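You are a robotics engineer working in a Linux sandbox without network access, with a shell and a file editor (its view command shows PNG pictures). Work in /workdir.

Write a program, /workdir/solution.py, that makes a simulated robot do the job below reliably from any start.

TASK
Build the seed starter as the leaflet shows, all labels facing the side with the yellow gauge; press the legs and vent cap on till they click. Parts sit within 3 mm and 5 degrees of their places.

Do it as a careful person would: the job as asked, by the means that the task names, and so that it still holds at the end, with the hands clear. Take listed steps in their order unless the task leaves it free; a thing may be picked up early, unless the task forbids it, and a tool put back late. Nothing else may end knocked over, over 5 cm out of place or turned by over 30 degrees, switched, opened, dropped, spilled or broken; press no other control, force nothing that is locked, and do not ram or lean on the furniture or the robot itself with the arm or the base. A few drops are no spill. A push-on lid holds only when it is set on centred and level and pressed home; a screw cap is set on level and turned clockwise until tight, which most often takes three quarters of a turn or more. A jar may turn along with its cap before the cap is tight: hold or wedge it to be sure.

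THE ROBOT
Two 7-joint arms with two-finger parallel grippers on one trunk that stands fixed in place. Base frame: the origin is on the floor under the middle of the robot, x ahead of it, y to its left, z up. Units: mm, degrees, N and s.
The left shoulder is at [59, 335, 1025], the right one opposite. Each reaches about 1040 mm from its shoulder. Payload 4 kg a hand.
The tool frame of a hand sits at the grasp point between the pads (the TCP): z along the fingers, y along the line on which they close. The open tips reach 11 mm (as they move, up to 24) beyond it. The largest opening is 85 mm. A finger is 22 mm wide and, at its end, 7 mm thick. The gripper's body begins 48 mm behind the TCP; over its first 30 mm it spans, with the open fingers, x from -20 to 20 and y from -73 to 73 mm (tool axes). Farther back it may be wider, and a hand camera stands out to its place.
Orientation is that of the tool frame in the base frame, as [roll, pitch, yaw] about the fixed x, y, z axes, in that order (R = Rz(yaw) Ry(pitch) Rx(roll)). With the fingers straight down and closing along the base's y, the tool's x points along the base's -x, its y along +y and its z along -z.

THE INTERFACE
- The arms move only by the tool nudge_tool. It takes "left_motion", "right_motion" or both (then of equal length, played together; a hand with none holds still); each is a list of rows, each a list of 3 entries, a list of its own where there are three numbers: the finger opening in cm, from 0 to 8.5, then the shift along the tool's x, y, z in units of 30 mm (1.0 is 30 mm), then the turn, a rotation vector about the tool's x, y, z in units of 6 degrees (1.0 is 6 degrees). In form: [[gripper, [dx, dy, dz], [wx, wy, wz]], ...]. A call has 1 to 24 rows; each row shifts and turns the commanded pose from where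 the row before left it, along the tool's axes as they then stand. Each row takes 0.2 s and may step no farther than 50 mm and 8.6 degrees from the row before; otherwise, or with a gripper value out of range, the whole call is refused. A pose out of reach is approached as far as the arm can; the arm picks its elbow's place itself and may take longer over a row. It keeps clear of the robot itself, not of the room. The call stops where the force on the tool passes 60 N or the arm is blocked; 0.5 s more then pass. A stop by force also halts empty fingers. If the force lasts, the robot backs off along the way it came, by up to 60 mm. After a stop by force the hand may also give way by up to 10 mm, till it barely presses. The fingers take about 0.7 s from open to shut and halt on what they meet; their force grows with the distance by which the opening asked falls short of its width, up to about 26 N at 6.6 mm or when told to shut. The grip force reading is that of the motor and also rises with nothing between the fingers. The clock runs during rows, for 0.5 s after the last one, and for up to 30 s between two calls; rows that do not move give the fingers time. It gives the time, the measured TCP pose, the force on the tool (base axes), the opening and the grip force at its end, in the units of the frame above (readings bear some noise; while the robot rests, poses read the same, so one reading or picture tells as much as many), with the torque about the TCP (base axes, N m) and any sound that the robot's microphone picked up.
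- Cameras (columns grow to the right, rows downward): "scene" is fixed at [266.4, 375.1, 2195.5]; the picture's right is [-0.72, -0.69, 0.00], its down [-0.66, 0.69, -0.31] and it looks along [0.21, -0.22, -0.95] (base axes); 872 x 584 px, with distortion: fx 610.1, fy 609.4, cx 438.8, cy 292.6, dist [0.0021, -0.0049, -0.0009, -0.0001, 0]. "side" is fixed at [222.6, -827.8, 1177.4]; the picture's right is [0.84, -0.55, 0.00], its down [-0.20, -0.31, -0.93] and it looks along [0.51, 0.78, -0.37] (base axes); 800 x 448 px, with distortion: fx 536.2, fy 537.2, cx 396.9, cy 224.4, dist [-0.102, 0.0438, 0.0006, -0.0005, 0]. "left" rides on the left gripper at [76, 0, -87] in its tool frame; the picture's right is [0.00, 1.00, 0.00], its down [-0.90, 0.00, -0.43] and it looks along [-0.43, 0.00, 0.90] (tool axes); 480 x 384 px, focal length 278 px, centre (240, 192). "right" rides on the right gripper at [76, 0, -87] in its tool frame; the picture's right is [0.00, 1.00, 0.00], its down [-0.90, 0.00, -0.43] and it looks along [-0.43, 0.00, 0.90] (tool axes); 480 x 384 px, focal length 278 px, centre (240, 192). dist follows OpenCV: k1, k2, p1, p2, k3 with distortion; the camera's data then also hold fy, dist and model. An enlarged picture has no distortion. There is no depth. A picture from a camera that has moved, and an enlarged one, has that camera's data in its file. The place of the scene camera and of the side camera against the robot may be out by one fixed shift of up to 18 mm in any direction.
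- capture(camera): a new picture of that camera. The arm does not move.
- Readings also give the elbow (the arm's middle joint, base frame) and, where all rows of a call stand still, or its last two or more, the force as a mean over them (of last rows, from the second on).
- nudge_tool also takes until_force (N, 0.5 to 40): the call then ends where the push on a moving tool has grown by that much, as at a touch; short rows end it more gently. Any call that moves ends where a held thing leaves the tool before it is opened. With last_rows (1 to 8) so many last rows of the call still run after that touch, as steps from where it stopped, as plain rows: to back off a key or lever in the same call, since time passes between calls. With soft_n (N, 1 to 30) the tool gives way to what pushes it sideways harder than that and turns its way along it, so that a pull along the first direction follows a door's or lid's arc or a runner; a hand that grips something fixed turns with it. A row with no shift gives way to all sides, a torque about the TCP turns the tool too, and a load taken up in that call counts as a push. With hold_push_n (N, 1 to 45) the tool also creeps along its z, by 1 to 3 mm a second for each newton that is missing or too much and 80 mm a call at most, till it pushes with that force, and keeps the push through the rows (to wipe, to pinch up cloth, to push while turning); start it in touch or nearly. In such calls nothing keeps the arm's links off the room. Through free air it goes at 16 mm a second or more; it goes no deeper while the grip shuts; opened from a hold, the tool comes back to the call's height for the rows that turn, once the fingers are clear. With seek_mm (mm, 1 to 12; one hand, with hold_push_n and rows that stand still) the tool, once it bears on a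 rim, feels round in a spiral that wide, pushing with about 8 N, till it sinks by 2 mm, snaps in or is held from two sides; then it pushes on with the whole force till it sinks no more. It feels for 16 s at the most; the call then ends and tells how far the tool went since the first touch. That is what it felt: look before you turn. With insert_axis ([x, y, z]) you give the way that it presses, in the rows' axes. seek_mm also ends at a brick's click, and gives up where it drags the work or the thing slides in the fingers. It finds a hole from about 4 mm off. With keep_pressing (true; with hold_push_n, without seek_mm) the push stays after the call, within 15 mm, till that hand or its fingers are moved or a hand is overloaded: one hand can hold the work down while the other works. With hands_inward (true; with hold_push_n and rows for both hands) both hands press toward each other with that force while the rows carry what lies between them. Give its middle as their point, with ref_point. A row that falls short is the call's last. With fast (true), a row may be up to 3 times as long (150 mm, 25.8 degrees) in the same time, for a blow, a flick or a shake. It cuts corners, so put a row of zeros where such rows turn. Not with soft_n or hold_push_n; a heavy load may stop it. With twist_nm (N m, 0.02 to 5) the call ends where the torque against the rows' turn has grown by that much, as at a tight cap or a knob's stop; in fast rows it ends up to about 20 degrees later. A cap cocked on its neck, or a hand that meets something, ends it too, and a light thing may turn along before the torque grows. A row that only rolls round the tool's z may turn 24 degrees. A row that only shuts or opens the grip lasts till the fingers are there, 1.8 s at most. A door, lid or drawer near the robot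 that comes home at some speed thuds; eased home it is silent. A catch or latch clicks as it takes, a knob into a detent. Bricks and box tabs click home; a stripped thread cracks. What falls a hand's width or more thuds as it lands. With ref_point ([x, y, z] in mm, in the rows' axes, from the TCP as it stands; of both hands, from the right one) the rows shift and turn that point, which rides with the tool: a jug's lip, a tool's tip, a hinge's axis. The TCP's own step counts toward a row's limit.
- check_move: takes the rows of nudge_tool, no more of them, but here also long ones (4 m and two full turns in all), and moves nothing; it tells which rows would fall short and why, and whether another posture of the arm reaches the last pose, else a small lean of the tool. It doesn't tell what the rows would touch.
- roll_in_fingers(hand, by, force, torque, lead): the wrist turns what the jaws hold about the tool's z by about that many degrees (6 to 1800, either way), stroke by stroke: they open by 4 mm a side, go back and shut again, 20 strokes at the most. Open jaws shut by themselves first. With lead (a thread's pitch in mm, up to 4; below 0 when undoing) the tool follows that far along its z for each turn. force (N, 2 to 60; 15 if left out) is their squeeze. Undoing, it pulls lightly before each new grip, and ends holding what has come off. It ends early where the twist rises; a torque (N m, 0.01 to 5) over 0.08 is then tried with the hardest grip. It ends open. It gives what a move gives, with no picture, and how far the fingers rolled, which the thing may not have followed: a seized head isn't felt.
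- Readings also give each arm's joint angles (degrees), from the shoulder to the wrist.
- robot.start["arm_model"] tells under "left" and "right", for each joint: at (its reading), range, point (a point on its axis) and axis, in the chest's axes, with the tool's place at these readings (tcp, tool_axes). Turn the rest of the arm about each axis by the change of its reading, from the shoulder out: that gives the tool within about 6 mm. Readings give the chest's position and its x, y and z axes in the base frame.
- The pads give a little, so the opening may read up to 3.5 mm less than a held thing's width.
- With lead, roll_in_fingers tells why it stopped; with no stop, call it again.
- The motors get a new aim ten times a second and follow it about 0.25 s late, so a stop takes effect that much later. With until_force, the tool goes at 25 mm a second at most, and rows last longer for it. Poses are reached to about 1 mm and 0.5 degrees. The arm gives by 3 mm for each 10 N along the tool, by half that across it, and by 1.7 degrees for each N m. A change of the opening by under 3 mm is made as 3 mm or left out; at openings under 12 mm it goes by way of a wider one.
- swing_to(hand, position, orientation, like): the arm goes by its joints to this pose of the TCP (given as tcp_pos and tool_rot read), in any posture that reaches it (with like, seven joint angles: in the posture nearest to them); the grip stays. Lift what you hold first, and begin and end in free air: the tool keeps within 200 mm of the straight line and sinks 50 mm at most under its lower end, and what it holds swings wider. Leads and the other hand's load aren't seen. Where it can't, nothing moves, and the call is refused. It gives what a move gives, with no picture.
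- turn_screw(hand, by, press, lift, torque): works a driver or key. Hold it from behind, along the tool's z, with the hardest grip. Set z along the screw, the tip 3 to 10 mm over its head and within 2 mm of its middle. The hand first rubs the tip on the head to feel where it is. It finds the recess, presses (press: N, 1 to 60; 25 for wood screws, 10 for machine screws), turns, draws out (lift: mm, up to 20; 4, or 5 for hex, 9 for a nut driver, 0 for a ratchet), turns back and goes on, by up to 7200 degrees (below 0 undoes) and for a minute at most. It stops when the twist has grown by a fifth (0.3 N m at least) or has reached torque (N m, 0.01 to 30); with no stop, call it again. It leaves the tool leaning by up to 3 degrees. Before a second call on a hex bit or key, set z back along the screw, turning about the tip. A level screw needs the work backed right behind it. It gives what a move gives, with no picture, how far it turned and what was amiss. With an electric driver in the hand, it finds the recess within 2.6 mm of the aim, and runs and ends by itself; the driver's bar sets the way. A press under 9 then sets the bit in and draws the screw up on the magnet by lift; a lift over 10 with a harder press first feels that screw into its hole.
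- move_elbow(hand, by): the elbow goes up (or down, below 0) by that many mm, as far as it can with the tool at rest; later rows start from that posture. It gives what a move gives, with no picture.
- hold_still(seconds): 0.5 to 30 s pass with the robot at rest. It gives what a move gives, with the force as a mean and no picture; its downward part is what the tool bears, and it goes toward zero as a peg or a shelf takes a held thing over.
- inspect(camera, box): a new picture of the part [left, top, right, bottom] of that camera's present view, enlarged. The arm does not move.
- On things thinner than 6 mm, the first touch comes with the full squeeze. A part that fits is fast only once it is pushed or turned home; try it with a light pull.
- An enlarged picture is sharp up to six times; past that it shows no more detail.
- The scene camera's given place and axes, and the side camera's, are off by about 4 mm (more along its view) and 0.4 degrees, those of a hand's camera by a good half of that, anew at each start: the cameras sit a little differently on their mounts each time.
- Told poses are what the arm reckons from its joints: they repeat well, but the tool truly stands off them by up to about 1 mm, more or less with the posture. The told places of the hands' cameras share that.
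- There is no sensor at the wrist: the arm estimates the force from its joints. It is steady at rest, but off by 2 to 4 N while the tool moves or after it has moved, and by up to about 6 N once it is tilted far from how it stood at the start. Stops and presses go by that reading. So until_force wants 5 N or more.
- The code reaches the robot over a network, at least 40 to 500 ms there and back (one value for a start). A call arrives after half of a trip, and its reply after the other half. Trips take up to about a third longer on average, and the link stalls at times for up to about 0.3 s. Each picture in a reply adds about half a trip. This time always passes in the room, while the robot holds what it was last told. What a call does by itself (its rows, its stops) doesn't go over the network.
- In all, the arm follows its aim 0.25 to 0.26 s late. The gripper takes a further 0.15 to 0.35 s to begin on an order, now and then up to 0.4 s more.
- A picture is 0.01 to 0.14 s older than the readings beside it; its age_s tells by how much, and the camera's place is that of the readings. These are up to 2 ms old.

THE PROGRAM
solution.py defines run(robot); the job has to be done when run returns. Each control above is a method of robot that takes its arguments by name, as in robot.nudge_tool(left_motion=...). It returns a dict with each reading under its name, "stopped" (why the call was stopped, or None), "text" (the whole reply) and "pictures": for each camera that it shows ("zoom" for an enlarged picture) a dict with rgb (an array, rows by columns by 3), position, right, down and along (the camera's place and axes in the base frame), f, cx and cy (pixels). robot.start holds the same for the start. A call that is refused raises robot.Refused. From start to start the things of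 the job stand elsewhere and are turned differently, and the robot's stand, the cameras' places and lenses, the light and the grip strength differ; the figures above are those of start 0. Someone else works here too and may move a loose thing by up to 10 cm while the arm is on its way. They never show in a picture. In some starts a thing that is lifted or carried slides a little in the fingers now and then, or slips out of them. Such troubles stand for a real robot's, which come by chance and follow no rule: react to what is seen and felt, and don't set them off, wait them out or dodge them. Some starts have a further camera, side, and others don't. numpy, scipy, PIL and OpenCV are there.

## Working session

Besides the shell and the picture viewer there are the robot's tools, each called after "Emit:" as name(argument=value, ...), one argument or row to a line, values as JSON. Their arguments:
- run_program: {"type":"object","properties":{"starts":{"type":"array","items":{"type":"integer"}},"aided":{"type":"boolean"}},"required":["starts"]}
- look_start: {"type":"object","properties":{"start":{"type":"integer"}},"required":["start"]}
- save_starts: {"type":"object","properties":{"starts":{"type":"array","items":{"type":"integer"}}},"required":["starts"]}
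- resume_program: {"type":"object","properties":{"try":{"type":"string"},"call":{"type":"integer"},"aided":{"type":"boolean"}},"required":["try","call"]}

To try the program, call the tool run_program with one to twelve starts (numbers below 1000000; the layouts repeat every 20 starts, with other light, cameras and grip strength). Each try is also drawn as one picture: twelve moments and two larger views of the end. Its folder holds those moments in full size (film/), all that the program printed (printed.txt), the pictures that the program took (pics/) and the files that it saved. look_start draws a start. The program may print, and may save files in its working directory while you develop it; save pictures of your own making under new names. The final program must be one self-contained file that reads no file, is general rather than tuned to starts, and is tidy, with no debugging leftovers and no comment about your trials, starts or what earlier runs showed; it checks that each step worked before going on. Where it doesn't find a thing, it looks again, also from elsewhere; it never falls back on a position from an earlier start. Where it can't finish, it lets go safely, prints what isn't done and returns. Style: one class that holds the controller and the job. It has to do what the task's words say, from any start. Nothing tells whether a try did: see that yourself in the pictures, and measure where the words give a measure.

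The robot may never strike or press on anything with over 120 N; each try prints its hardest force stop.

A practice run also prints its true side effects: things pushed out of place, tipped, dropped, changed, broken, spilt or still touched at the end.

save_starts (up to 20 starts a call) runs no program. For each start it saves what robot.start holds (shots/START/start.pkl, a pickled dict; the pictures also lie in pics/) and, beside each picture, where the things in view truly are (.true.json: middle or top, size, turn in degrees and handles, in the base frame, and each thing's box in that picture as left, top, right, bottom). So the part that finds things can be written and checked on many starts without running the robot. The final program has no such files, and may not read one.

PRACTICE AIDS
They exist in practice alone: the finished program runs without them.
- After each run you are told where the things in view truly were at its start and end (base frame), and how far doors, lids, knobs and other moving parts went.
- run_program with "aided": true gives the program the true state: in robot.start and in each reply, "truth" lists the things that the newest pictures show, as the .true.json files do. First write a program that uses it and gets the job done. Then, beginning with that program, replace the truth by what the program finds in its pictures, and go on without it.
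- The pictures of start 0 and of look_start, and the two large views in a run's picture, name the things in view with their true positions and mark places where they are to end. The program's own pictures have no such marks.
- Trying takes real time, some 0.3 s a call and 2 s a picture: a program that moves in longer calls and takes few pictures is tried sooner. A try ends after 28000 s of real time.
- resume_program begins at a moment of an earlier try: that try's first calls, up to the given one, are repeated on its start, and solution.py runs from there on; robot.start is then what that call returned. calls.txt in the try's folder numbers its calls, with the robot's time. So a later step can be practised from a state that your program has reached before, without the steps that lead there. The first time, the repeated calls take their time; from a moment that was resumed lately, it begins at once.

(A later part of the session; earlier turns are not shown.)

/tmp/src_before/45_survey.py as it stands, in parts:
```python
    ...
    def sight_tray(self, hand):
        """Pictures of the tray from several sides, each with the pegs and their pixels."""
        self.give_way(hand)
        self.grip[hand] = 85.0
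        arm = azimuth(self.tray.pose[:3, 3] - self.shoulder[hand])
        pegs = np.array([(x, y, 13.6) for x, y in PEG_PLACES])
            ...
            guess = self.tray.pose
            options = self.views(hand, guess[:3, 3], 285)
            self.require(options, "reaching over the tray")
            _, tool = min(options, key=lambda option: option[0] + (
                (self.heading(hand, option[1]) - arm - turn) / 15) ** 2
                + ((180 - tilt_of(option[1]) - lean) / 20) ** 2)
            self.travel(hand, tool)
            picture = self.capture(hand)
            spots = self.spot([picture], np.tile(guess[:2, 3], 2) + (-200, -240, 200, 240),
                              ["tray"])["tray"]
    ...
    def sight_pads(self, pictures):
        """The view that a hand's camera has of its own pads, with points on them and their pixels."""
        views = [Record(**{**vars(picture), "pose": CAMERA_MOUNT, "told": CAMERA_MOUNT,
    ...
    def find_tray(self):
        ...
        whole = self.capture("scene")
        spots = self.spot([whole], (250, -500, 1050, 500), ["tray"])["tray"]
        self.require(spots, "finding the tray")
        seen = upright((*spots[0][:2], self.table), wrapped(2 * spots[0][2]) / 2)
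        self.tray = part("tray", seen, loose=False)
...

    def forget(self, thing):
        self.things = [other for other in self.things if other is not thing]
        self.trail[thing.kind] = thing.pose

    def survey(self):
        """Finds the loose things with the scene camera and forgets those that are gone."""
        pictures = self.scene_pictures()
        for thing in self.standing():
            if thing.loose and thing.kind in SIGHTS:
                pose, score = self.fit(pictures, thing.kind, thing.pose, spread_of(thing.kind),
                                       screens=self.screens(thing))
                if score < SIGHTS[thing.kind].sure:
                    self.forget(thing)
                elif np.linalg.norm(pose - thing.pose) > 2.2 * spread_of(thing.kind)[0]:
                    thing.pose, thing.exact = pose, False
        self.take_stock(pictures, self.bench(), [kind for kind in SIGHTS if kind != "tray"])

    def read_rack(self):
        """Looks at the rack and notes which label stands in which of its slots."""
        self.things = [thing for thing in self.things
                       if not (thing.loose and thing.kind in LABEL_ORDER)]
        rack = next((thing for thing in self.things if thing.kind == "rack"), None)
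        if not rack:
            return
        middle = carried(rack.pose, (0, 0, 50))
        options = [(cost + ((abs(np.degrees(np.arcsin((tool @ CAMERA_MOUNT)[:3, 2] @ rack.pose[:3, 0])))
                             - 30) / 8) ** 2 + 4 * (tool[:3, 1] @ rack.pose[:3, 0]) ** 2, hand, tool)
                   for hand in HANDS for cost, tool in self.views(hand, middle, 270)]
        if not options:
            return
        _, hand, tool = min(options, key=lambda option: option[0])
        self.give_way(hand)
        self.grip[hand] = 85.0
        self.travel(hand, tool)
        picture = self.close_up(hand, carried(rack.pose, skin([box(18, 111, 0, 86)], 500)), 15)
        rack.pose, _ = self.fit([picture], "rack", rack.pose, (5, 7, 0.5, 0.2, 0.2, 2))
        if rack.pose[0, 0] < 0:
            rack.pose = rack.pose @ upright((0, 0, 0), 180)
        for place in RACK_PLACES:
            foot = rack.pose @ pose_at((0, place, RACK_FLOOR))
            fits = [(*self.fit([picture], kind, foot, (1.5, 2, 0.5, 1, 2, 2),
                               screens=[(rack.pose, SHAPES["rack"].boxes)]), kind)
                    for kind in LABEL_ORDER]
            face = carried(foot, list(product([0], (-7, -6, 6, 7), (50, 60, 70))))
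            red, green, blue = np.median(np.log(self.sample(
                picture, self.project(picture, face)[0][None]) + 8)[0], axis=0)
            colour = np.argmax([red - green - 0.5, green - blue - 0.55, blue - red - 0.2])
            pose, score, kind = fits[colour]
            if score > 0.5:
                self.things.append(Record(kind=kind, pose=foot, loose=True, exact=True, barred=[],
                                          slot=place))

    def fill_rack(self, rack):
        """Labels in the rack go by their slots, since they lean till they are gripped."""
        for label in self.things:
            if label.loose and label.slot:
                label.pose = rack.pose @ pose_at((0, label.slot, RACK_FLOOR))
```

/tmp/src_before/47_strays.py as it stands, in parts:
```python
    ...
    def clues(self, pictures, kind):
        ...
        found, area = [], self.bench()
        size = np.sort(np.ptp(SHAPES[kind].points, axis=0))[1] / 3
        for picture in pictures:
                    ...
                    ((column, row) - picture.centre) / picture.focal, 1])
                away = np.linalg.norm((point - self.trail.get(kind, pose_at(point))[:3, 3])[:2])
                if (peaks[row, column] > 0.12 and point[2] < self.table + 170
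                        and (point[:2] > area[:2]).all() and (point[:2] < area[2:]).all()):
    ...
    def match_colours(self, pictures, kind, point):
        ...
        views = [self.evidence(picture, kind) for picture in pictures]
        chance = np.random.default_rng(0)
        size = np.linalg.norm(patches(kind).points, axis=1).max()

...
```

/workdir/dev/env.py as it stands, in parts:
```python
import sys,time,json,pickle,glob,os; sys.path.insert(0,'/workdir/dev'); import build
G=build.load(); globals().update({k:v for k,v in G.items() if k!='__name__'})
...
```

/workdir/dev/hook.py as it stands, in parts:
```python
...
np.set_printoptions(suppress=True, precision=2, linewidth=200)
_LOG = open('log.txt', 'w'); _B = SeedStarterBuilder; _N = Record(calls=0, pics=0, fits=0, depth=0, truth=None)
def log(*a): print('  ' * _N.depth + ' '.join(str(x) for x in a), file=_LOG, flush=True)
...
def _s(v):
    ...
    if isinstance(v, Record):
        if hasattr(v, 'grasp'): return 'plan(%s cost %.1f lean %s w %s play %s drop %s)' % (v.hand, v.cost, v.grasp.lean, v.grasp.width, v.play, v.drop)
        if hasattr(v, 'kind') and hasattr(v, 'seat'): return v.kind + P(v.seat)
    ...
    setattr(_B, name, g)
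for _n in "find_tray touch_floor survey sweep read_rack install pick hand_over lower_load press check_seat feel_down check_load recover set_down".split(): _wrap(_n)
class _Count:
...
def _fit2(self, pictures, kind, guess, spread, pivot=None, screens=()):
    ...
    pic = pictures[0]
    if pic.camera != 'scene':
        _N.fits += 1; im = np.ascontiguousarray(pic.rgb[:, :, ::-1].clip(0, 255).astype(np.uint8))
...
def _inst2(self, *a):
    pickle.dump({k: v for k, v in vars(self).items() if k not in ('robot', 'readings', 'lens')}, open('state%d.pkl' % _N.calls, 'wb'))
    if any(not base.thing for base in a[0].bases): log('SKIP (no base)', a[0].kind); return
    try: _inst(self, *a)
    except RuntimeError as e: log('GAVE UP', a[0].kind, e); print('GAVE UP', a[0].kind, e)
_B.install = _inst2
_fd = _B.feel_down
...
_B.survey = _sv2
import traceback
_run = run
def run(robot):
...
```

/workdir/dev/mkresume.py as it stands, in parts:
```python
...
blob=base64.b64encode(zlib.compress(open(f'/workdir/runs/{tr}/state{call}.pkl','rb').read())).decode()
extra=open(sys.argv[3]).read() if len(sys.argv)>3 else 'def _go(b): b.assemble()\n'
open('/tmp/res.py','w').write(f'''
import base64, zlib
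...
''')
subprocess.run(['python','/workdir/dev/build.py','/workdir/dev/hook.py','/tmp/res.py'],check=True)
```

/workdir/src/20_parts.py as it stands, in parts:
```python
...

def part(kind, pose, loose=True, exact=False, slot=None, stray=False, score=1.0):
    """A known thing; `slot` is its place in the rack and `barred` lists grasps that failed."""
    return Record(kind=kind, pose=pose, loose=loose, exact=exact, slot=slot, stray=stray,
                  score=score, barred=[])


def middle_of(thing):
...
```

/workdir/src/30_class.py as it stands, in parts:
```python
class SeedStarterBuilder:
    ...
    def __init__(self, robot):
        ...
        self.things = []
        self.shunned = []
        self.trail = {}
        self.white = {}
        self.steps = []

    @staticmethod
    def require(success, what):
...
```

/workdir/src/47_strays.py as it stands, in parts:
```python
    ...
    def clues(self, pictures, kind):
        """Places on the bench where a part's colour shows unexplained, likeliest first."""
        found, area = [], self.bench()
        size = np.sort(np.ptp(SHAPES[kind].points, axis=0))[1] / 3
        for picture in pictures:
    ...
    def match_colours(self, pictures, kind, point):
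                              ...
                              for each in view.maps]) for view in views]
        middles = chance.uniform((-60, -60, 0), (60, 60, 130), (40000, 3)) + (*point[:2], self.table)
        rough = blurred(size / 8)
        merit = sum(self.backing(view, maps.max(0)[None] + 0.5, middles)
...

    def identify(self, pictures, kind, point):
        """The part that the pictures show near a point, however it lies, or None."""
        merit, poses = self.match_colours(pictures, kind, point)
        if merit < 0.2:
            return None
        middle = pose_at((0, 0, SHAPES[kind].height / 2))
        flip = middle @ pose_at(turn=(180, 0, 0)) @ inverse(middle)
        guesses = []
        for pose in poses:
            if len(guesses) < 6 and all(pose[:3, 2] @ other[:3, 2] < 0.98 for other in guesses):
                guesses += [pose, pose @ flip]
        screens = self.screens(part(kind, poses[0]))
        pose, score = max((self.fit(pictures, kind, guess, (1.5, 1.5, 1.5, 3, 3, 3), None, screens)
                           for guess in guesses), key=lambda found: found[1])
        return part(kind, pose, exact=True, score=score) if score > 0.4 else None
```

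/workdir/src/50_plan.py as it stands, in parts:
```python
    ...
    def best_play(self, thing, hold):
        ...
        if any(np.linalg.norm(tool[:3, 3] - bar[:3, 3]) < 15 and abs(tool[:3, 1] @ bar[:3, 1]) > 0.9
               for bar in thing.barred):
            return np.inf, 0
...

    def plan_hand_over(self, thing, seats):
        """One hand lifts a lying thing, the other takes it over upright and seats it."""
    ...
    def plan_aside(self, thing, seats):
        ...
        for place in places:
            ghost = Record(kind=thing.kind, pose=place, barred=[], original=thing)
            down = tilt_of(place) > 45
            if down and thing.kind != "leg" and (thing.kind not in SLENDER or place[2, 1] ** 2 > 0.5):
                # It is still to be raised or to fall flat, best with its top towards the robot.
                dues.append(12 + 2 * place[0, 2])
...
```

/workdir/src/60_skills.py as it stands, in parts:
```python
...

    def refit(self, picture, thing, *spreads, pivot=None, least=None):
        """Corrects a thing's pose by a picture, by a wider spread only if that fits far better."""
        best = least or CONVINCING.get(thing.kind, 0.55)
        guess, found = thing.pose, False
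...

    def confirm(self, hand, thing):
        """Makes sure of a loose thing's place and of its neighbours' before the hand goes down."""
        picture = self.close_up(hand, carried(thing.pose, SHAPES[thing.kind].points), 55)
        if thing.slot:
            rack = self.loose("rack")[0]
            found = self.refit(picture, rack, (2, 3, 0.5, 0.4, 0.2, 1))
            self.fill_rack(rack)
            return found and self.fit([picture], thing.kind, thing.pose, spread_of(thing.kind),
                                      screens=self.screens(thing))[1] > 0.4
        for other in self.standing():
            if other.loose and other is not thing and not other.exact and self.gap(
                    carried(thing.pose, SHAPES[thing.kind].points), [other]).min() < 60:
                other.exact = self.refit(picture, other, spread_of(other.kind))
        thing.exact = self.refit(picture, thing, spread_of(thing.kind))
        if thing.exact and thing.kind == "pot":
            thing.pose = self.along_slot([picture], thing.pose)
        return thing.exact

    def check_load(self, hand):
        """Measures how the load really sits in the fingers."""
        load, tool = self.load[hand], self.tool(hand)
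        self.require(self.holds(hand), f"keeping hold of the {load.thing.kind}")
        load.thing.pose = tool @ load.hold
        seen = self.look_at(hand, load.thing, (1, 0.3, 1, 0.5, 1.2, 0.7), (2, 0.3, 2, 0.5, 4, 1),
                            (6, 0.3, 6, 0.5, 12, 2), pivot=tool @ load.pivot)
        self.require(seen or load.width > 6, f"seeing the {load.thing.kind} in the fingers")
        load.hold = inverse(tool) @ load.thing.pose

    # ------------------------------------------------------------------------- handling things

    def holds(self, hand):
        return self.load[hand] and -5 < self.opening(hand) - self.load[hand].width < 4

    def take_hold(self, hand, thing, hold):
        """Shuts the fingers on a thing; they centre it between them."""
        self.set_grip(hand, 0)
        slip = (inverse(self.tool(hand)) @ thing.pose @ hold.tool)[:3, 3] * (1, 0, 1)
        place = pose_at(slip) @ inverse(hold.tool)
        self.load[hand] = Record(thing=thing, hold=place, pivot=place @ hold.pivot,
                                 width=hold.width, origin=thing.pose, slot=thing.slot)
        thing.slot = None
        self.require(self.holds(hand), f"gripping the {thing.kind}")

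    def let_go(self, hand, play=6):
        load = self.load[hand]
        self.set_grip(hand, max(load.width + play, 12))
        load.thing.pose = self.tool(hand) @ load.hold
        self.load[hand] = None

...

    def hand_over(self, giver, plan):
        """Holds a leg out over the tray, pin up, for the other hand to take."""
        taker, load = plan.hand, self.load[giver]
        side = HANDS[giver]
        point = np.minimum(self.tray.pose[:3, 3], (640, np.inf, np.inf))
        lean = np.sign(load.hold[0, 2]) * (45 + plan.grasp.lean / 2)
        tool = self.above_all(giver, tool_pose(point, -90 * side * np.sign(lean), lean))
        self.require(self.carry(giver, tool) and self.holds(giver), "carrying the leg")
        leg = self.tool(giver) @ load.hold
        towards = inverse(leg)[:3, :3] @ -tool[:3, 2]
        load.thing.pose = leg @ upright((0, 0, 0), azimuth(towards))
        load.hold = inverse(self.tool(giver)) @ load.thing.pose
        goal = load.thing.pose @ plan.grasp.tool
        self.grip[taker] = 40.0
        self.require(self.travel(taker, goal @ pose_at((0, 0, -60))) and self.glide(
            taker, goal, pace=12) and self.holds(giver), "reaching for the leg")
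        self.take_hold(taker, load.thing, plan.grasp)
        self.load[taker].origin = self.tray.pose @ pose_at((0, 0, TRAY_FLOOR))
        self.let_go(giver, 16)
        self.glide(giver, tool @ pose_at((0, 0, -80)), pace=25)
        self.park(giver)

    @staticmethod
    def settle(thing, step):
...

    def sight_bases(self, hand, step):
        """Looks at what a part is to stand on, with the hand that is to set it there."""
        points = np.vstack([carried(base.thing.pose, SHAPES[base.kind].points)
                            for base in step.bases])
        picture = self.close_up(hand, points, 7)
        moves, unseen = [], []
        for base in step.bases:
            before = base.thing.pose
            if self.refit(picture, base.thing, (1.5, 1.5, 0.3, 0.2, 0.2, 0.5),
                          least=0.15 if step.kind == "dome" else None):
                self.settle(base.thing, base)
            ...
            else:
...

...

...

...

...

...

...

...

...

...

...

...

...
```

```bash
cd /workdir && cat > /tmp/e2.py <<'EOF'
import sys; sys.path.insert(0,'/workdir/dev')
from sub import *
f='src/60_skills.py'
swap(f,'confirm','''
    def confirm(self, hand, thing):
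        """Makes sure of a loose thing's place and of its neighbours' before the hand goes down."""
        picture = self.close_up(hand, carried(thing.pose, SHAPES[thing.kind].points), 55)
        if thing.slot:
            rack = self.loose("rack")[0]
            if not self.refit(picture, rack, (2, 3, 0.5, 0.4, 0.2, 1)):
                self.forget(rack)
                return False
            self.fill_rack(rack)
            return self.fit([picture], thing.kind, thing.pose, spread_of(thing.kind),
                            screens=self.screens(thing))[1] > 0.4
        for other in self.standing():
            if other.loose and other is not thing and not other.exact and self.gap(
                    carried(thing.pose, SHAPES[thing.kind].points), [other]).min() < 60:
                other.exact = self.refit(picture, other, spread_of(other.kind))
        thing.exact = self.refit(picture, thing, spread_of(thing.kind))
        if thing.exact and thing.kind == "pot":
            thing.pose = self.along_slot([picture], thing.pose)
        return thing.exact
''')
swap(f,'check_load','''
    def check_load(self, hand):
        """Measures how the load really sits in the fingers, unless they hide it."""
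        load, tool = self.load[hand], self.tool(hand)
        self.require(self.holds(hand), f"keeping hold of the {load.thing.kind}")
        load.thing.pose = tool @ load.hold
        self.look_at(hand, load.thing, (1, 0.3, 1, 0.5, 1.2, 0.7), (2, 0.3, 2, 0.5, 4, 1),
                     (6, 0.3, 6, 0.5, 12, 2), pivot=tool @ load.pivot)
        load.hold = inverse(tool) @ load.thing.pose
''')
swap(f,'holds','''
    def holds(self, hand):
        load = self.load[hand]
        return bool(load) and max(load.width - 5, 1) < self.opening(hand) < load.width + 4
''')
swap(f,'take_hold','''
    def take_hold(self, hand, thing, hold):
        """Shuts the fingers on a thing; they centre it between them."""
        before = self.grip[hand]
        self.set_grip(hand, 0)
        slip = (inverse(self.tool(hand)) @ thing.pose @ hold.tool)[:3, 3] * (1, 0, 1)
        place = pose_at(slip) @ inverse(hold.tool)
        self.load[hand] = Record(thing=thing, hold=place, pivot=place @ hold.pivot,
                                 width=hold.width, origin=thing.pose, slot=thing.slot)
        if not self.holds(hand):
            self.load[hand] = None
            self.set_grip(hand, before)
        self.require(self.load[hand], f"gripping the {thing.kind}")
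        thing.slot, thing.stray, thing.barred = None, False, []
''')
swap(f,'pick','''
    def pick(self, thing, plan, seat):
        """Lifts a thing after a close look at it; returns the plan as that look leaves it."""
        if not thing.stray:
            self.give_way(plan.hand)
            self.open_wide(plan.hand)
            self.travel(plan.hand, self.viewpoint(plan.hand, thing.pose @ plan.grasp.tool, thing))
            self.require(self.confirm(plan.hand, thing), f"finding the {thing.kind} at its place")
            plan, _ = self.route([thing], seat)
            self.require(plan, f"finding a grasp on the {thing.kind}")
        hand, tool = plan.hand, thing.pose @ plan.grasp.tool
        up = unit(UP - tool[2, 1] * tool[:3, 1])
        top = carried(thing.pose, SHAPES[thing.kind].points)[:, 2].max()
        tips = carried(tool, hand_points(round(plan.grasp.width))[0])[:, 2].min()
        above = shifted(tool, up * (max(top - tips, 0) + 12) / up[2])
        self.give_way(hand)
        self.require(self.travel(hand, self.aloft(hand, above)), f"reaching the {thing.kind}")
        self.set_grip(hand, max(plan.grasp.width + plan.play, 12))
        clear = self.glide(hand, above, pace=30) and self.feel_down(
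            hand, shifted(tool, up * 2 * plan.grasp.flat), 2 if plan.grasp.flat else 4, up) < 3
        if not clear:
            self.barred.append(tool)
        self.require(clear, f"getting the fingers round the {thing.kind}")
        if plan.grasp.flat:
            self.feel_down(hand, shifted(tool, -7 * up), 0.6, up)
        self.take_hold(hand, thing, plan.grasp)
        self.require(self.rise(hand) and self.holds(hand), f"lifting the {thing.kind}")
        return plan
''')
sub(f,"thing.slot, thing.stray, thing.barred = None, False, []","thing.slot, thing.stray, self.barred = None, False, []")
sub('src/50_plan.py',"for bar in thing.barred","for bar in self.barred")
sub('src/50_plan.py',"pose=place, barred=[], original","pose=place, original")
sub('src/30_class.py','''        self.shunned = []
''','''        self.shunned = []
        self.barred = []
''')
swap('src/20_parts.py','part','''
def part(kind, pose, loose=True, exact=False, slot=None, stray=False, score=1.0):
    """A known thing; `slot` is its place in the rack and a `stray` was found out of its order."""
    return Record(kind=kind, pose=pose, loose=loose, exact=exact, slot=slot, stray=stray,
                  score=score)
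''')
swap(f,'hand_over','''
    def hand_over(self, giver, plan):
        """Holds a slender thing out over the tray, top up, for the other hand to take."""
        taker, load = plan.hand, self.load[giver]
        thing = load.thing
        point = np.minimum(self.tray.pose[:3, 3], (640, np.inf, np.inf))
        lean = np.sign(load.hold[0, 2]) * (45 + plan.grasp.lean / 2)
        tool = self.above_all(giver, tool_pose(point, -90 * HANDS[giver] * np.sign(lean), lean))
        self.require(self.carry(giver, tool), f"carrying the {thing.kind}")
        self.check_load(giver)
        towards = azimuth(-load.hold[2, :3])
        spin = towards if thing.kind == "leg" else 180 * round(towards / 180)
        load.hold = load.hold @ upright((0, 0, 0), spin)
        thing.pose = self.tool(giver) @ load.hold
        goal = thing.pose @ plan.grasp.tool
        self.grip[taker] = 40.0
        self.require(self.travel(taker, goal @ pose_at((0, 0, -60))) and self.glide(
            taker, goal, pace=12) and self.holds(giver), f"reaching for the {thing.kind}")
        self.take_hold(taker, thing, plan.grasp)
        self.let_go(giver, 16)
        self.glide(giver, tool @ pose_at((0, 0, -80)), pace=25)
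        self.park(giver)
''')
swap(f,'sight_bases','''
    def sight_bases(self, hand, step):
        """Looks at what a part is to stand on, with the hand that is to set it there."""
        points = np.vstack([carried(base.thing.pose, SHAPES[base.kind].points)
                            for base in step.bases])
        picture = self.close_up(hand, points, 7)
        moves, unseen = [], []
        for base in step.bases:
            before = base.thing.pose
            if step.kind == "dome":
                # Through the dome the deck is best told by the white pins of its legs.
                pose, score = self.fit([picture], "pins", before, (2, 2, 0.3, 0.2, 0.2, 0.7))
                base.thing.pose = pose if score > 0.55 else before
            else:
                self.refit(picture, base.thing, (1.5, 1.5, 0.3, 0.2, 0.2, 0.5))
            if base.thing.pose is before:
                unseen.append(base.thing)
            else:
                self.settle(base.thing, base)
                moves.append((base.thing.pose - before)[:3, 3])
        for thing in unseen if moves else ():
            thing.pose = shifted(thing.pose, np.mean(moves, 0))
''')
sub(f,'''    def refit(self, picture, thing, *spreads, pivot=None, least=None):''','''    def refit(self, picture, thing, *spreads, pivot=None):''')
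sub(f,'''best = least or CONVINCING''','''best = CONVINCING''')
sub(f,'''        for nudge in ((0, 0), (0, 0), (1.5, 0), (-1.5, 0), (0, 1.5), (0, -1.5)):
''','''        wide = 4 if kind in LABEL_ORDER else 1.5
        for nudge in ((0, 0), (0, 0), (0, wide), (0, -wide), (1.5, 0), (-1.5, 0)):
''')
sub(f,'''            if short < SLACK[kind]:
                return short
''','''            if short < SLACK[kind]:
                return
''')
swap(f,'set_down','''
    def set_down(self, hand, place):
        """Puts the load down in a clear place."""
        thing = self.load[hand].thing
        self.lower_load(hand, Record(kind=thing.kind, seat=place, bases=[]), np.eye(4))
        self.let_go(hand)
        thing.pose = place
        self.rise(hand)
''')
swap(f,'press','''
    def press(self, hand):
        """Pushes straight down in stages till there is a click, then eases off."""
        start = self.aim[hand] = self.tool(hand)
        self.sounds = ""
        for _ in range(9):
            stage = (start - self.tool(hand))[:3, 3] * (1, 1, 0) - 3 * UP
            self.follow(hand, [shifted(self.aim[hand], stage * share) for share in (0.5, 1)])
            if self.sounds or self.force(hand)[2] > 33:
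                break
        self.follow(hand, [raised(self.tool(hand), -1)])
        return bool(self.sounds)

    def tap(self, thing):
        """Presses home with the finger tips a part that stands on its seat without a click."""
        height, opening = CLICKING[thing.kind]
        plan = self.plan(thing, [grasp((0, 0, height), heading, lean, opening) for lean in LEANS
                                 for heading in range(0, 360, 15)], None)
        self.require(plan, f"reaching the {thing.kind} to press it")
        hand, tool = plan.hand, thing.pose @ plan.grasp.tool
        self.give_way(hand)
        self.set_grip(hand, opening)
        self.require(self.travel(hand, raised(tool, 22)), f"reaching the {thing.kind} to press it")
        self.feel_down(hand, raised(tool, -6))
        self.press(hand)
        self.rise(hand)
        return hand
''')
swap(f,'check_seat','''
    def nearest_seat(self, thing, step):
        return min(self.like_seats(thing, self.seat_of(step)),
                   key=lambda seat: np.linalg.norm(seat - thing.pose))

    def sits(self, thing, step):
        """Whether a thing stands on a step's seat."""
        model, miss = SHAPES[thing.kind], inverse(self.nearest_seat(thing, step)) @ thing.pose
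        middle = UP * model.height / 2
        return (np.linalg.norm((carried(miss, middle) - middle)[:2]) < 3.5
                and (carried(miss, model.points) - model.points)[:, 2].max() < 4.2
                and np.linalg.norm(turn_of(miss)[:2 + bool(model.turns)]) < 4.5)

    def check_seat(self, hand, thing, step):
        """Looks at a thing that was let go, and ticks its step off if it stands on its seat."""
        thing.pose = self.nearest_seat(thing, step)
        self.open_wide(hand)
        self.travel(hand, self.viewpoint(hand, self.aim[hand], thing))
        self.require(self.look_at(hand, thing, (1.5, 1.5, 2, 1.5, 1.5, 1.5), (4, 4, 5, 4, 4, 4)),
                     f"seeing the {thing.kind} on its seat")
        if self.sits(thing, step):
            self.tick_off(thing, step)

    def tick_off(self, thing, step):
        self.settle(thing, step)
        thing.loose, step.thing = False, thing
''')
swap(f,'search','')
swap(f,'recover','''
    def unload(self, hand):
        """Sets down what is in a hand: back in the rack, or else where there is room."""
        load = self.load[hand]
        self.rise(hand)
        places = [load.origin] if load.slot else self.rests(load.thing)
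        hold = Record(tool=inverse(load.hold), width=load.width, cost=0)
        plan = places and self.plan(load.thing, [hold], places, [hand], fetch=False)
        try:
            self.require(plan, "finding room")
            self.set_down(hand, plan.seat)
        except RuntimeError:
            if self.opening(hand) > 1:
                tool = self.tool(hand)
                self.feel_down(hand, raised(tool, self.table - self.lowest(hand, tool)), 3)

    def recover(self):
        """Gets both hands empty and clear; what they held is looked for anew."""
        for hand in sorted(HANDS, key=lambda hand: bool(self.load[hand])):
            load = self.load[hand]
            if load and self.opening(hand) > 1:
                self.give_way(hand)
                self.unload(hand)
            if self.load[hand]:
                self.let_go(hand)
            self.rise(hand)
''')
swap(f,'try_step','''
    def bring(self, thing, plan, step):
        """Fetches a part and seats it, or sets it where it can be taken better."""
        seat = self.seat_of(step)
        plan = self.pick(thing, plan, seat)
        if plan.aside:
            self.set_down(plan.hand, plan.seat)
            return
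        if plan.taker:
            self.hand_over(plan.hand, plan.taker)
            plan = plan.taker
        hand = plan.hand
        self.lower_load(hand, step, inverse(seat) @ plan.seat, plan.drop)
        clicked = step.kind not in CLICKING or self.press(hand)
        self.let_go(hand)
        self.rise(hand)
        if not clicked:
            thing.pose = self.nearest_seat(thing, step)
            hand = self.tap(thing)
        self.check_seat(hand, thing, step)

    def try_step(self, step):
        """Makes one move towards a step; parts that have strayed go first."""
        self.search(step.kind)
        parts = self.loose(step.kind)
        suspects = parts
        try:
            for thing in parts:
                if thing.stray and self.sits(thing, step):
                    if step.kind in CLICKING:
                        self.check_seat(self.tap(thing), thing, step)
                    else:
                        self.tick_off(thing, step)
                    return
            plan, thing = self.route([each for each in parts if each.stray], self.seat_of(step))
            if not plan:
                plan, thing = self.route(parts, self.seat_of(step))
            self.require(plan, f"finding a {step.kind} that can be taken")
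            suspects = [thing]
            self.bring(thing, plan, step)
        except (RuntimeError, self.robot.Refused):
            self.recover()
            for thing in suspects:
                self.forget(thing)
            raise
''')
swap(f,'install','''
    def install(self, step):
        """Does one step of the leaflet, looking for its part again after each mishap."""
        trouble = f"seating the {step.kind}"
        for _ in range(12):
            try:
                self.try_step(step)
            except (RuntimeError, self.robot.Refused) as error:
                trouble = error
            if step.thing:
                return
        raise RuntimeError(trouble)
''')
sub(f,'''Record(kind="peg", pose=peg.seat, loose=False)''','''part("peg", peg.seat, loose=False)''')
swap(f,'prepare','''
    def prepare(self):
        """Finds the tray and all that lies about it."""
        self.find_tray()
        self.steps = self.leaflet()
        self.survey()
        self.read_rack()
        for kind in dict.fromkeys(step.kind for step in self.steps):
            self.search(kind)
        # The slats that the deck lies on stay behind.
        self.shunned = [part("block", deck.pose @ pose_at((x, y, -13), (0, 0, 90 * (x == 0))))
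                        for deck in self.loose("deck")
                        for x, y in ((0, -105), (0, 105), (-75, 0), (75, 0))]
''')
sub(f,'''        self.shunned = [part("block", deck.pose @ pose_at((x, y, -13), (0, 0, 90 * (x == 0))))
                        for deck in self.loose("deck")
                        for x, y in ((0, -105), (0, 105), (-75, 0), (75, 0))]
''','''        self.shunned = [part("tray", raised(deck.pose, -13)) for deck in self.loose("deck")]
''')
f='src/45_survey.py'
swap(f,'survey','''
    def survey(self):
        """Finds the loose things with the scene camera and forgets those that are gone."""
        pictures = self.scene_pictures()
        for thing in self.standing():
            if thing.loose and thing.kind in SIGHTS and not thing.stray:
                pose, score = self.fit(pictures, thing.kind, thing.pose, spread_of(thing.kind),
                                       screens=self.screens(thing))
                if score < SIGHTS[thing.kind].sure:
                    self.forget(thing)
                elif np.linalg.norm(pose - thing.pose) > 2.2 * spread_of(thing.kind)[0]:
                    thing.pose, thing.exact = pose, False
        self.take_stock(pictures, self.bench(), [kind for kind in SIGHTS if kind != "tray"])
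        return pictures
''')
swap(f,'forget','''
    def forget(self, thing):
        """Takes a thing off the list, and with the rack the labels in it."""
        self.things = [other for other in self.things
                       if other is not thing and not (thing.kind == "rack" and other.slot)]
        self.trail[thing.kind] = thing.pose
''')
swap(f,'read_rack','''
    def read_rack(self):
        """Looks at the rack and notes which label stands in which of its slots."""
        if self.missing("rack"):
            return
        rack = self.loose("rack")[0]

        def awkwardness(hand, tool, cost):
            slant = np.degrees(np.arcsin((tool @ CAMERA_MOUNT)[:3, 2] @ rack.pose[:3, 0]))
            return cost + ((abs(slant) - 30) / 8) ** 2 + 4 * (tool[:3, 1] @ rack.pose[:3, 0]) ** 2
        options = self.views(HANDS, carried(rack.pose, (0, 0, 50)), 270)
        if not options:
            return
        hand, tool, _ = min(options, key=lambda option: awkwardness(*option))
        picture = self.look_from(hand, tool, carried(rack.pose, skin([box(33, 126, 0, 95)], 500)))
        if not self.refit(picture, rack, (5, 7, 0.5, 0.2, 0.2, 2)):
            self.forget(rack)
            return
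        self.things = [thing for thing in self.things if not thing.slot]
        self.fill_rack(rack)
        for place in RACK_PLACES:
            foot = rack.pose @ pose_at((0, place, RACK_FLOOR))
            face = carried(foot, list(product([0], (-7, -6, 6, 7), (50, 60, 70))))
            red, green, blue = np.median(np.log(self.sample(
                picture, self.project(picture, face)[0][None]) + 8)[0], axis=0)
            kind = LABEL_ORDER[np.argmax([red - green - 0.5, green - blue - 0.55, blue - red - 0.2])]
            _, score = self.fit([picture], kind, foot, (1.5, 2, 0.5, 1, 2, 2),
                                screens=[(rack.pose, SHAPES["rack"].boxes)])
            label = part(kind, foot, exact=True, slot=place)
            if score > 0.5 and self.missing(kind) and self.gap(
                    carried(foot, [(0, 0, 60)]), self.standing())[0] > 8:
                self.things.append(label)
''')
swap(f,'fill_rack','''
    def fill_rack(self, rack):
        """Labels in the rack go by their slots, since they lean till they are gripped."""
        rack.pose = upright((*middle_of(rack)[:2], self.table),
                            wrapped(2 * azimuth(rack.pose[:3, 0])) / 2)
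        for label in self.things:
            if label.slot:
                label.pose = rack.pose @ pose_at((0, label.slot, RACK_FLOOR))
''')
swap(f,'views','''
    def views(self, hands, point, distance):
        """Hands with poses and their strain, clear of all things, that look at a point."""
        tools = np.array([tool_pose(point, heading, lean) @ pose_at(
            -carried(CAMERA_MOUNT, (0, -0.15 * distance, distance)))
            for heading in range(-180, 180, 15) for lean in (0, 12, 25, 38, 50)])
        return [(hand, tool, cost) for hand in hands
                for cost, tool in zip(self.strain(hand, tools), tools)
                if cost < 6 and self.aloft(hand, tool)[2, 3] < tool[2, 3] + 5]

    def look_from(self, hand, tool, points):
        """Takes an empty hand to a pose and gives its picture of some points."""
        self.give_way(hand)
        self.grip[hand] = 85.0
        self.travel(hand, tool)
        return self.close_up(hand, points, 0)
''')
sub(f,'''        self.give_way(hand)
        self.grip[hand] = 85.0
        arm = azimuth(self.tray''','''        arm = azimuth(self.tray''')
sub(f,'''options = self.views(hand, guess[:3, 3], 285)''','''options = self.views([hand], guess[:3, 3], 285)''')
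sub(f,'''            _, tool = min(options, key=lambda option: option[0] + (''','''            _, tool, _ = min(options, key=lambda option: option[2] + (''')
sub(f,'''            self.travel(hand, tool)
            picture = self.capture(hand)
''','''            picture = self.look_from(hand, tool, carried(guess, ring(250, 0)))
''')
f='src/47_strays.py'
swap(f,'identify','''
    def identify(self, pictures, kind, point):
        """The part that the pictures show near a point, however it lies, or None."""
        merit, poses = self.match_colours(pictures, kind, point)
        if merit < 0.2:
            return None
        middle = pose_at(UP * SHAPES[kind].height / 2)
        flip = middle @ pose_at(turn=(180, 0, 0)) @ inverse(middle)
        guesses = []
        for pose in poses:
            if len(guesses) < 6 and all(pose[:3, 2] @ other[:3, 2] < 0.98 for other in guesses):
                guesses += [pose, pose @ flip]
        screens = self.screens(part(kind, poses[0]))
        pose, score = max((self.fit(pictures, kind, guess, (1.5, 1.5, 1.5, 3, 3, 3), None, screens)
                           for guess in guesses), key=lambda found: found[1])
        if kind == "pot":
            pose = self.along_slot(pictures, pose)
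        return part(kind, pose, exact=True, stray=True, score=score) if score > 0.5 else None

    def look_round(self, point, radius, count):
        """Hand pictures of a place, each from a side that differs from those before."""
        around = point + ring(radius, 0)
        screens = self.screens(part("peg", upright(point)))
        options = []
        for hand, tool, cost in self.views(HANDS, point, 230 + 0.6 * radius):
            view = self.view_from(hand, tool, 85)
            seen = self.in_sight(view, point + ring(20, 10)[::4], screens).mean()
            options.append(Record(hand=hand, tool=tool, side=unit(view.pose[:3, 3] - point),
                                  cost=cost + 5 * (1 - seen)))
        pictures, sides = [], []

        def demerit(option):
            apart = np.degrees(np.arccos(min(max(np.dot(sides or [UP], option.side)), 1)))
            return (option.cost + 2 * self.parked[option.hand]
                    + (max(40 - apart, 0) / 4 if sides else apart / 8))
        while options and len(pictures) < count:
            best = min(options, key=demerit)
            options = [option for option in options if option.side @ best.side < 0.99]
            sides.append(best.side)
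            pictures.append(self.look_from(best.hand, best.tool, np.r_[around, around + 40 * UP]))
        return pictures

    def examine(self, kind, point):
        """Looks at a place from three sides and adds the part that shows there, if any."""
        size = np.linalg.norm(patches(kind).points, axis=1).max()
        pictures = self.look_round(point, 40 + size, 3)
        thing = len(pictures) > 1 and self.identify(pictures, kind, point)
        if thing and self.has_room(thing):
            self.things.append(thing)

    def glances(self, kind):
        """Pictures in which a missing part may show: of its last place, then of the whole bench."""
        if kind in self.trail:
            yield self.look_round(np.r_[self.trail[kind][:2, 3], self.table + 20], 200, 1)
        pictures = self.survey()
        if kind in LABEL_ORDER:
            self.read_rack()
        yield pictures
        for y, x in product((-440, -220, 0, 220, 440), (-90, 90)):
            point = self.tray.pose[:3, 3] + (x, y, 0)
            pictures = self.look_round(point, 200, 1)
            if pictures and kind in SIGHTS:
                self.take_stock(pictures, np.tile(point[:2], 2) + (-250, -250, 250, 250), [kind])
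            yield pictures

    def search(self, kind):
        """Looks for the missing parts of a kind till all are known or no place is left."""
        if kind in LABEL_ORDER and self.missing("rack"):
            self.survey()
            self.read_rack()
        visited = []
        for pictures in self.glances(kind) if self.missing(kind) else ():
            for point in self.clues(pictures, kind)[:4]:
                if self.missing(kind) and all(np.linalg.norm(point - other) > 40
                                              for other in visited):
                    visited.append(point)
                    self.examine(kind, point)
            if not self.missing(kind):
                return
''')
sub(f,'''        found, area = [], self.bench()
''','''        found, area = [], self.bench() + (60, 0, -150, 0)
''')
sub(f,'''        middles = chance.uniform((-60, -60, 0), (60, 60, 130), (40000, 3)) + (*point[:2], self.table)
''','''        middles = (chance.uniform((-1, -1, 0), (1, 1, 1), (40000, 3)) * (30 + size, 30 + size, 130)
                   + (*point[:2], self.table))
''')
EOF
python /tmp/e2.py && grep -n "barred\|vacant\|level_frame\|freeing\|like_seats\|self.views" src/*.py && awk 'length>100{print FILENAME": "FNR}' src/*.py; python -c "
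import sys; sys.path.insert(0,'dev')
from env import *"; python -m pyflakes /tmp/sol.py 2>&1 | head
```

```text
src/30_class.py:22:        self.barred = []
src/45_survey.py:59:            options = self.views([hand], guess[:3, 3], 285)
src/45_survey.py:220:        options = self.views(HANDS, carried(rack.pose, (0, 0, 50)), 270)
src/47_strays.py:143:        for hand, tool, cost in self.views(HANDS, point, 230 + 0.6 * radius):
src/50_plan.py:168:               for bar in self.barred):
src/50_plan.py:179:    def like_seats(thing, seat):
src/50_plan.py:252:                      for plan in [planner(thing, self.like_seats(thing, seat))] if plan]
src/60_skills.py:84:        thing.slot, thing.stray, self.barred = None, False, []
src/60_skills.py:116:            self.barred.append(tool)
src/60_skills.py:245:        return min(self.like_seats(thing, self.seat_of(step)),
src/45_survey.py: 82
src/45_survey.py: 235
src/50_plan.py: 229
python3.13: No module named pyflakes
```

```bash
cd /workdir && cat > /tmp/e3.py <<'EOF'
import sys; sys.path.insert(0,'/workdir/dev')
from sub import *
f='src/45_survey.py'
sub(f,"self.trail[thing.kind] = thing.pose","self.trail[thing.kind] = thing")
sub(f,'''"""The view that a hand's camera has of its own pads, with points on them and their pixels."""''','''"""A hand camera's view of its own pads, with points on them and their pixels."""''')
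sub(f,'''            kind = LABEL_ORDER[np.argmax([red - green - 0.5, green - blue - 0.55, blue - red - 0.2])]
''','''            tints = red - green - 0.5, green - blue - 0.55, blue - red - 0.2
            kind = LABEL_ORDER[np.argmax(tints)]
''')
sub(f,'''            label = part(kind, foot, exact=True, slot=place)
''','')
sub(f,'''self.things.append(label)''','''self.things.append(part(kind, foot, exact=True, slot=place))''')
sub(f,'''        spots = self.spot([whole], (250, -500, 1050, 500), ["tray"])["tray"]
        self.require(spots, "finding the tray")
''','''        area = (250, -500, 1050, 500)
        spots = self.spot([whole], area, ["tray"])["tray"]
        for point in product((550, 750), (-150, 150), [self.table]):
            spots = spots or self.spot(self.look_round(point, 300, 1), area, ["tray"])["tray"]
        self.require(spots, "finding the tray")
''')
f='src/47_strays.py'
sub(f,'''                away = np.linalg.norm((point - self.trail.get(kind, pose_at(point))[:3, 3])[:2])
''','''                away = np.hypot(*(point - last.pose[:3, 3])[:2])
''')
sub(f,'''        size = np.sort(np.ptp(SHAPES[kind].points''','''        last = self.trail.get(kind, self.tray)
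        size = np.sort(np.ptp(SHAPES[kind].points''')
sub(f,'''        if kind in self.trail:
            yield self.look_round(np.r_[self.trail[kind][:2, 3], self.table + 20], 200, 1)
''','''        last = self.trail.get(kind)
        if last and not last.stray:
            yield self.look_round(np.r_[middle_of(last)[:2], self.table + 20], 200, 1)
''')
sub(f,'''            for point in self.clues(pictures, kind)[:4]:''','''            for point in self.clues(pictures, kind)[:4] if self.missing(kind) else ():''')
sub(f,'''        chance = np.random.default_rng(0)
        size = np.linalg.norm(patches''','''        chance = self.chance
        size = np.linalg.norm(patches''')
sub(f,'''self.screens(part("peg", upright(point)))''','''self.screens(part(None, upright(point)))''')
sub(f,'''        around = point + ring(radius, 0)''','''        around = ring(radius, 0) + point''')
sub(f,'''point + ring(20, 10)[::4]''','''ring(20, 10)[::4] + point''')
sub('src/30_class.py','''        self.steps = []
''','''        self.steps = []
        self.chance = np.random.default_rng(0)
''')
sub('src/50_plan.py','''            down = tilt_of(place) > 45
            if down and thing.kind != "leg" and (thing.kind not in SLENDER or place[2, 1] ** 2 > 0.5):
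''','''            on_edge = thing.kind in LABEL_ORDER and abs(place[2, 1]) > 0.5
            if on_edge or (tilt_of(place) > 45 and thing.kind not in SLENDER):
''')
f='src/60_skills.py'
swap(f,'install','''
    def persist(self, action, done, tries, trouble):
        """Repeats an action till its end is reached, and raises the last trouble if it is not."""
        for _ in range(tries):
            try:
                action()
            except (RuntimeError, self.robot.Refused) as error:
                trouble = error
            if done():
                return
        raise RuntimeError(trouble)

    def install(self, step):
        self.persist(lambda: self.try_step(step), lambda: step.thing, 12, f"seating the {step.kind}")
''')
swap(f,'prepare','''
    def prepare(self):
        """Finds the tray and all that lies about it."""
        self.find_tray()
        self.steps = self.leaflet()
        self.survey()
        self.read_rack()
        for kind in dict.fromkeys(step.kind for step in self.steps):
            self.search(kind)
        # The frame of slats that the deck lies on stays behind and takes up as much room as a tray.
        self.shunned = [part("tray", raised(deck.pose, -13)) for deck in self.loose("deck")]
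''')
swap(f,'assemble','')
swap(f,'build','''
    def build(self):
        """Does the job, or else stops with empty hands and tells what is left."""
        try:
            self.persist(self.prepare, lambda: self.steps, 3, "finding the tray")
            for step in self.steps:
                if not step.thing:
                    self.install(step)
        except RuntimeError as trouble:
            left = ", ".join(step.kind for step in self.steps if not step.thing) or "any part"
            print(f"Failed in {trouble}. Not in place: {left}.")
        for hand in HANDS:
            self.park(hand)
''')
h='dev/hook.py'
sub(h,'"find_tray touch_floor survey sweep read_rack install pick hand_over lower_load press check_seat feel_down check_load recover set_down"','"find_tray survey read_rack install pick hand_over lower_load press check_seat feel_down check_load recover set_down examine identify tap unload look_round tick_off"')
sub(h,'''    if any(not base.thing for base in a[0].bases): log('SKIP (no base)', a[0].kind); return
    try: _inst(self, *a)
    except RuntimeError as e: log('GAVE UP', a[0].kind, e); print('GAVE UP', a[0].kind, e)
''','''    try: _inst(self, *a)
    except RuntimeError as e: log('GAVE UP', a[0].kind, e); raise
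''')
sub(h,'''import traceback
''','''_id = _B.identify
def _id2(self, pictures, kind, point):
    pickle.dump(dict(state={k: v for k, v in vars(self).items() if k not in ('robot', 'readings', 'lens')}, kind=kind, point=point,
                     pics=[{**vars(p), 'rgb': p.rgb.clip(0, 255).round().astype(np.uint8)} for p in pictures]), open('id%d.pkl' % _N.calls, 'wb'))
    _N.quiet = True
    try: r = _id(self, pictures, kind, point)
    finally: _N.quiet = False
    ims = []
    for pic in pictures:
        im = np.ascontiguousarray(pic.rgb[:, :, ::-1].clip(0, 255).astype(np.uint8)); ims.append(im)
        if r:
            for u in self.project(pic, carried(r.pose, self.outline(pic, kind, r.pose)[0]))[0]: cv2.circle(im, (int(u[0] * 16), int(u[1] * 16)), 12, (255, 255, 0), -1, cv2.LINE_AA, 4)
    cv2.imwrite('id%d.jpg' % _N.calls, np.hstack(ims)); log('IDENT', kind, '@%d' % _N.calls, r and (P(r.pose), round(r.score, 2)))
    return r
_B.identify = _id2
_cal = _B.calibrate
def _cal2(self):
    _cal(self); log('CAL table %.2f' % self.table, P(self.tray.pose), [(h, self.camera_error[h][:3, 3].round(1), turn_of(self.camera_error[h]).round(2)) for h in HANDS])
_B.calibrate = _cal2
import traceback
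''')
sub(h,"if pic.camera != 'scene':","if pic.camera != 'scene' and not _N.quiet:")
sub(h,"truth=None)","truth=None, quiet=False)")
sub(h,"return 'plan(%s cost %.1f lean %s w %s play %s drop %s)' % (v.hand, v.cost, v.grasp.lean, v.grasp.width, v.play, v.drop)","return 'plan(%s cost %.1f lean %s w %s play %s drop %s%s)' % (v.hand, v.cost, v.grasp.lean, v.grasp.width, v.play, v.drop, ' ASIDE' * v.aside)")
sub('dev/mkresume.py',"'def _go(b): b.assemble()\\n'","'def _go(b): b.prepare = lambda: None; b.build()\\n'")
EOF
python /tmp/e3.py; awk 'length>100{print FILENAME": "FNR}' src/*.py
cat > dev/t_plan.py <<'EOF'
import sys; sys.path.insert(0,'dev')
from env import *
def S(p): return 'NONE' if not p else '%s%.1f/%d%s%s%s%s'%(p.hand[0].upper(),p.cost,p.grasp.lean,'' if p.play==16 else 'p%d'%p.play,'D' if p.drop else '','w%d'%p.grasp.width,'A' if p.aside else '')
def scene(s):
    b=builder(s); b.things=[part(t.kind,t.pose,t.loose,slot=getattr(t,'slot',None)) for t in pickle.load(open(f'data/s{s}/things.pkl','rb'))]; b.tray=b.things[0]; b.steps=b.leaflet()
    b.shunned=[part("tray", raised(deck.pose, -13)) for deck in b.loose("deck")]
    return b
if __name__=='__main__':
  for s in map(int,sys.argv[1:]):
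    t0=time.time(); b=scene(s); o=[]
    for st in b.steps:
        if not b.loose(st.kind): o.append(st.kind[:3]+':?'); st.thing=part(st.kind,st.seat,False); b.things.append(st.thing); continue
        for _ in range(3):
            p,t=b.route(b.loose(st.kind),st.seat)
            if not p or p.aside or p.cost>4: o.append(st.kind[:3]+':'+S(p))
            if not p or not p.aside: break
            t.pose=p.seat
        t=t or b.loose(st.kind)[0]; t.pose=st.seat; t.loose=False; t.slot=None; st.thing=t
    print(s,b.tray.pose[:2,3].round(),' '.join(x for x in o if '?' not in x),'t%.0f'%(time.time()-t0),flush=True)
EOF
(python dev/t_plan.py 0 1 2 3 4 5 6 7 8 9 > /tmp/a.txt 2>&1 & python dev/t_plan.py 10 11 12 13 14 15 16 17 18 19 > /tmp/b.txt 2>&1; wait); cat /tmp/a.txt /tmp/b.txt
```

```text
src/60_skills.py: 358
0 [715.  17.] leg:R7.2/0w50A leg:R6.4/10w50A leg:R6.5/0w50A pot:L4.7/45Dw50 red:L4.3/38p5w18 t28
1 [615. -32.] leg:R5.8/10p5w16 t3
2 [517. 121.]  t3
3 [665.  68.] leg:R5.2/0p5w16 pot:L3.5/30w50A t4
4 [615. 120.]  t2
5 [566. -32.]  t3
6 [616.  71.] leg:R4.7/45w16A t9
7 [612.  69.] leg:R5.6/0w50A t9
8 [567.  71.] leg:L4.6/38w16A leg:L5.6/20w50A leg:R9.2/-30w8A t45
9 [514.  17.] leg:L9.6/10w16A t12
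10 [564.  18.] leg:R4.1/10p10w16 leg:L7.3/38w8A leg:L6.4/10w50A t22
11 [617.  70.] leg:R6.0/0w50A leg:L10.3/10w50A t26
12 [715. 118.]  t2
13 [711.  67.] leg:L4.1/45w16A leg:L6.2/20w50A pot:L4.3/30Dw50 t17
14 [665. -79.] leg:R6.5/30w16A leg:R5.9/45w16A t22
15 [715.  72.] leg:R6.3/-30w16A leg:R10.1/38w50A t17
16 [718.  69.] leg:R7.6/10w50A pot:L4.4/45Dw50 red:L4.0/38w2 t8
17 [516.  22.] leg:R4.1/0w16 t3
18 [565.  71.] leg:R8.2/10w50A leg:L7.2/10w50A leg:L6.2/10p5w16 t41
19 [716.  68.] leg:L5.4/45w16A t9
```

```bash
cd /workdir && python - <<'EOF'
import sys; sys.path.insert(0,'/workdir/dev')
from sub import *
sub('src/60_skills.py','''        self.persist(lambda: self.try_step(step), lambda: step.thing, 12, f"seating the {step.kind}")''','''        self.persist(lambda: self.try_step(step), lambda: step.thing, 12,
                     f"seating the {step.kind}")''')
EOF
python dev/build.py dev/hook.py && df -h /workdir | tail -1 && du -sh runs
```

```text
/dev/vda        252G  4.2G   77G   6% /
2.6G	runs
```

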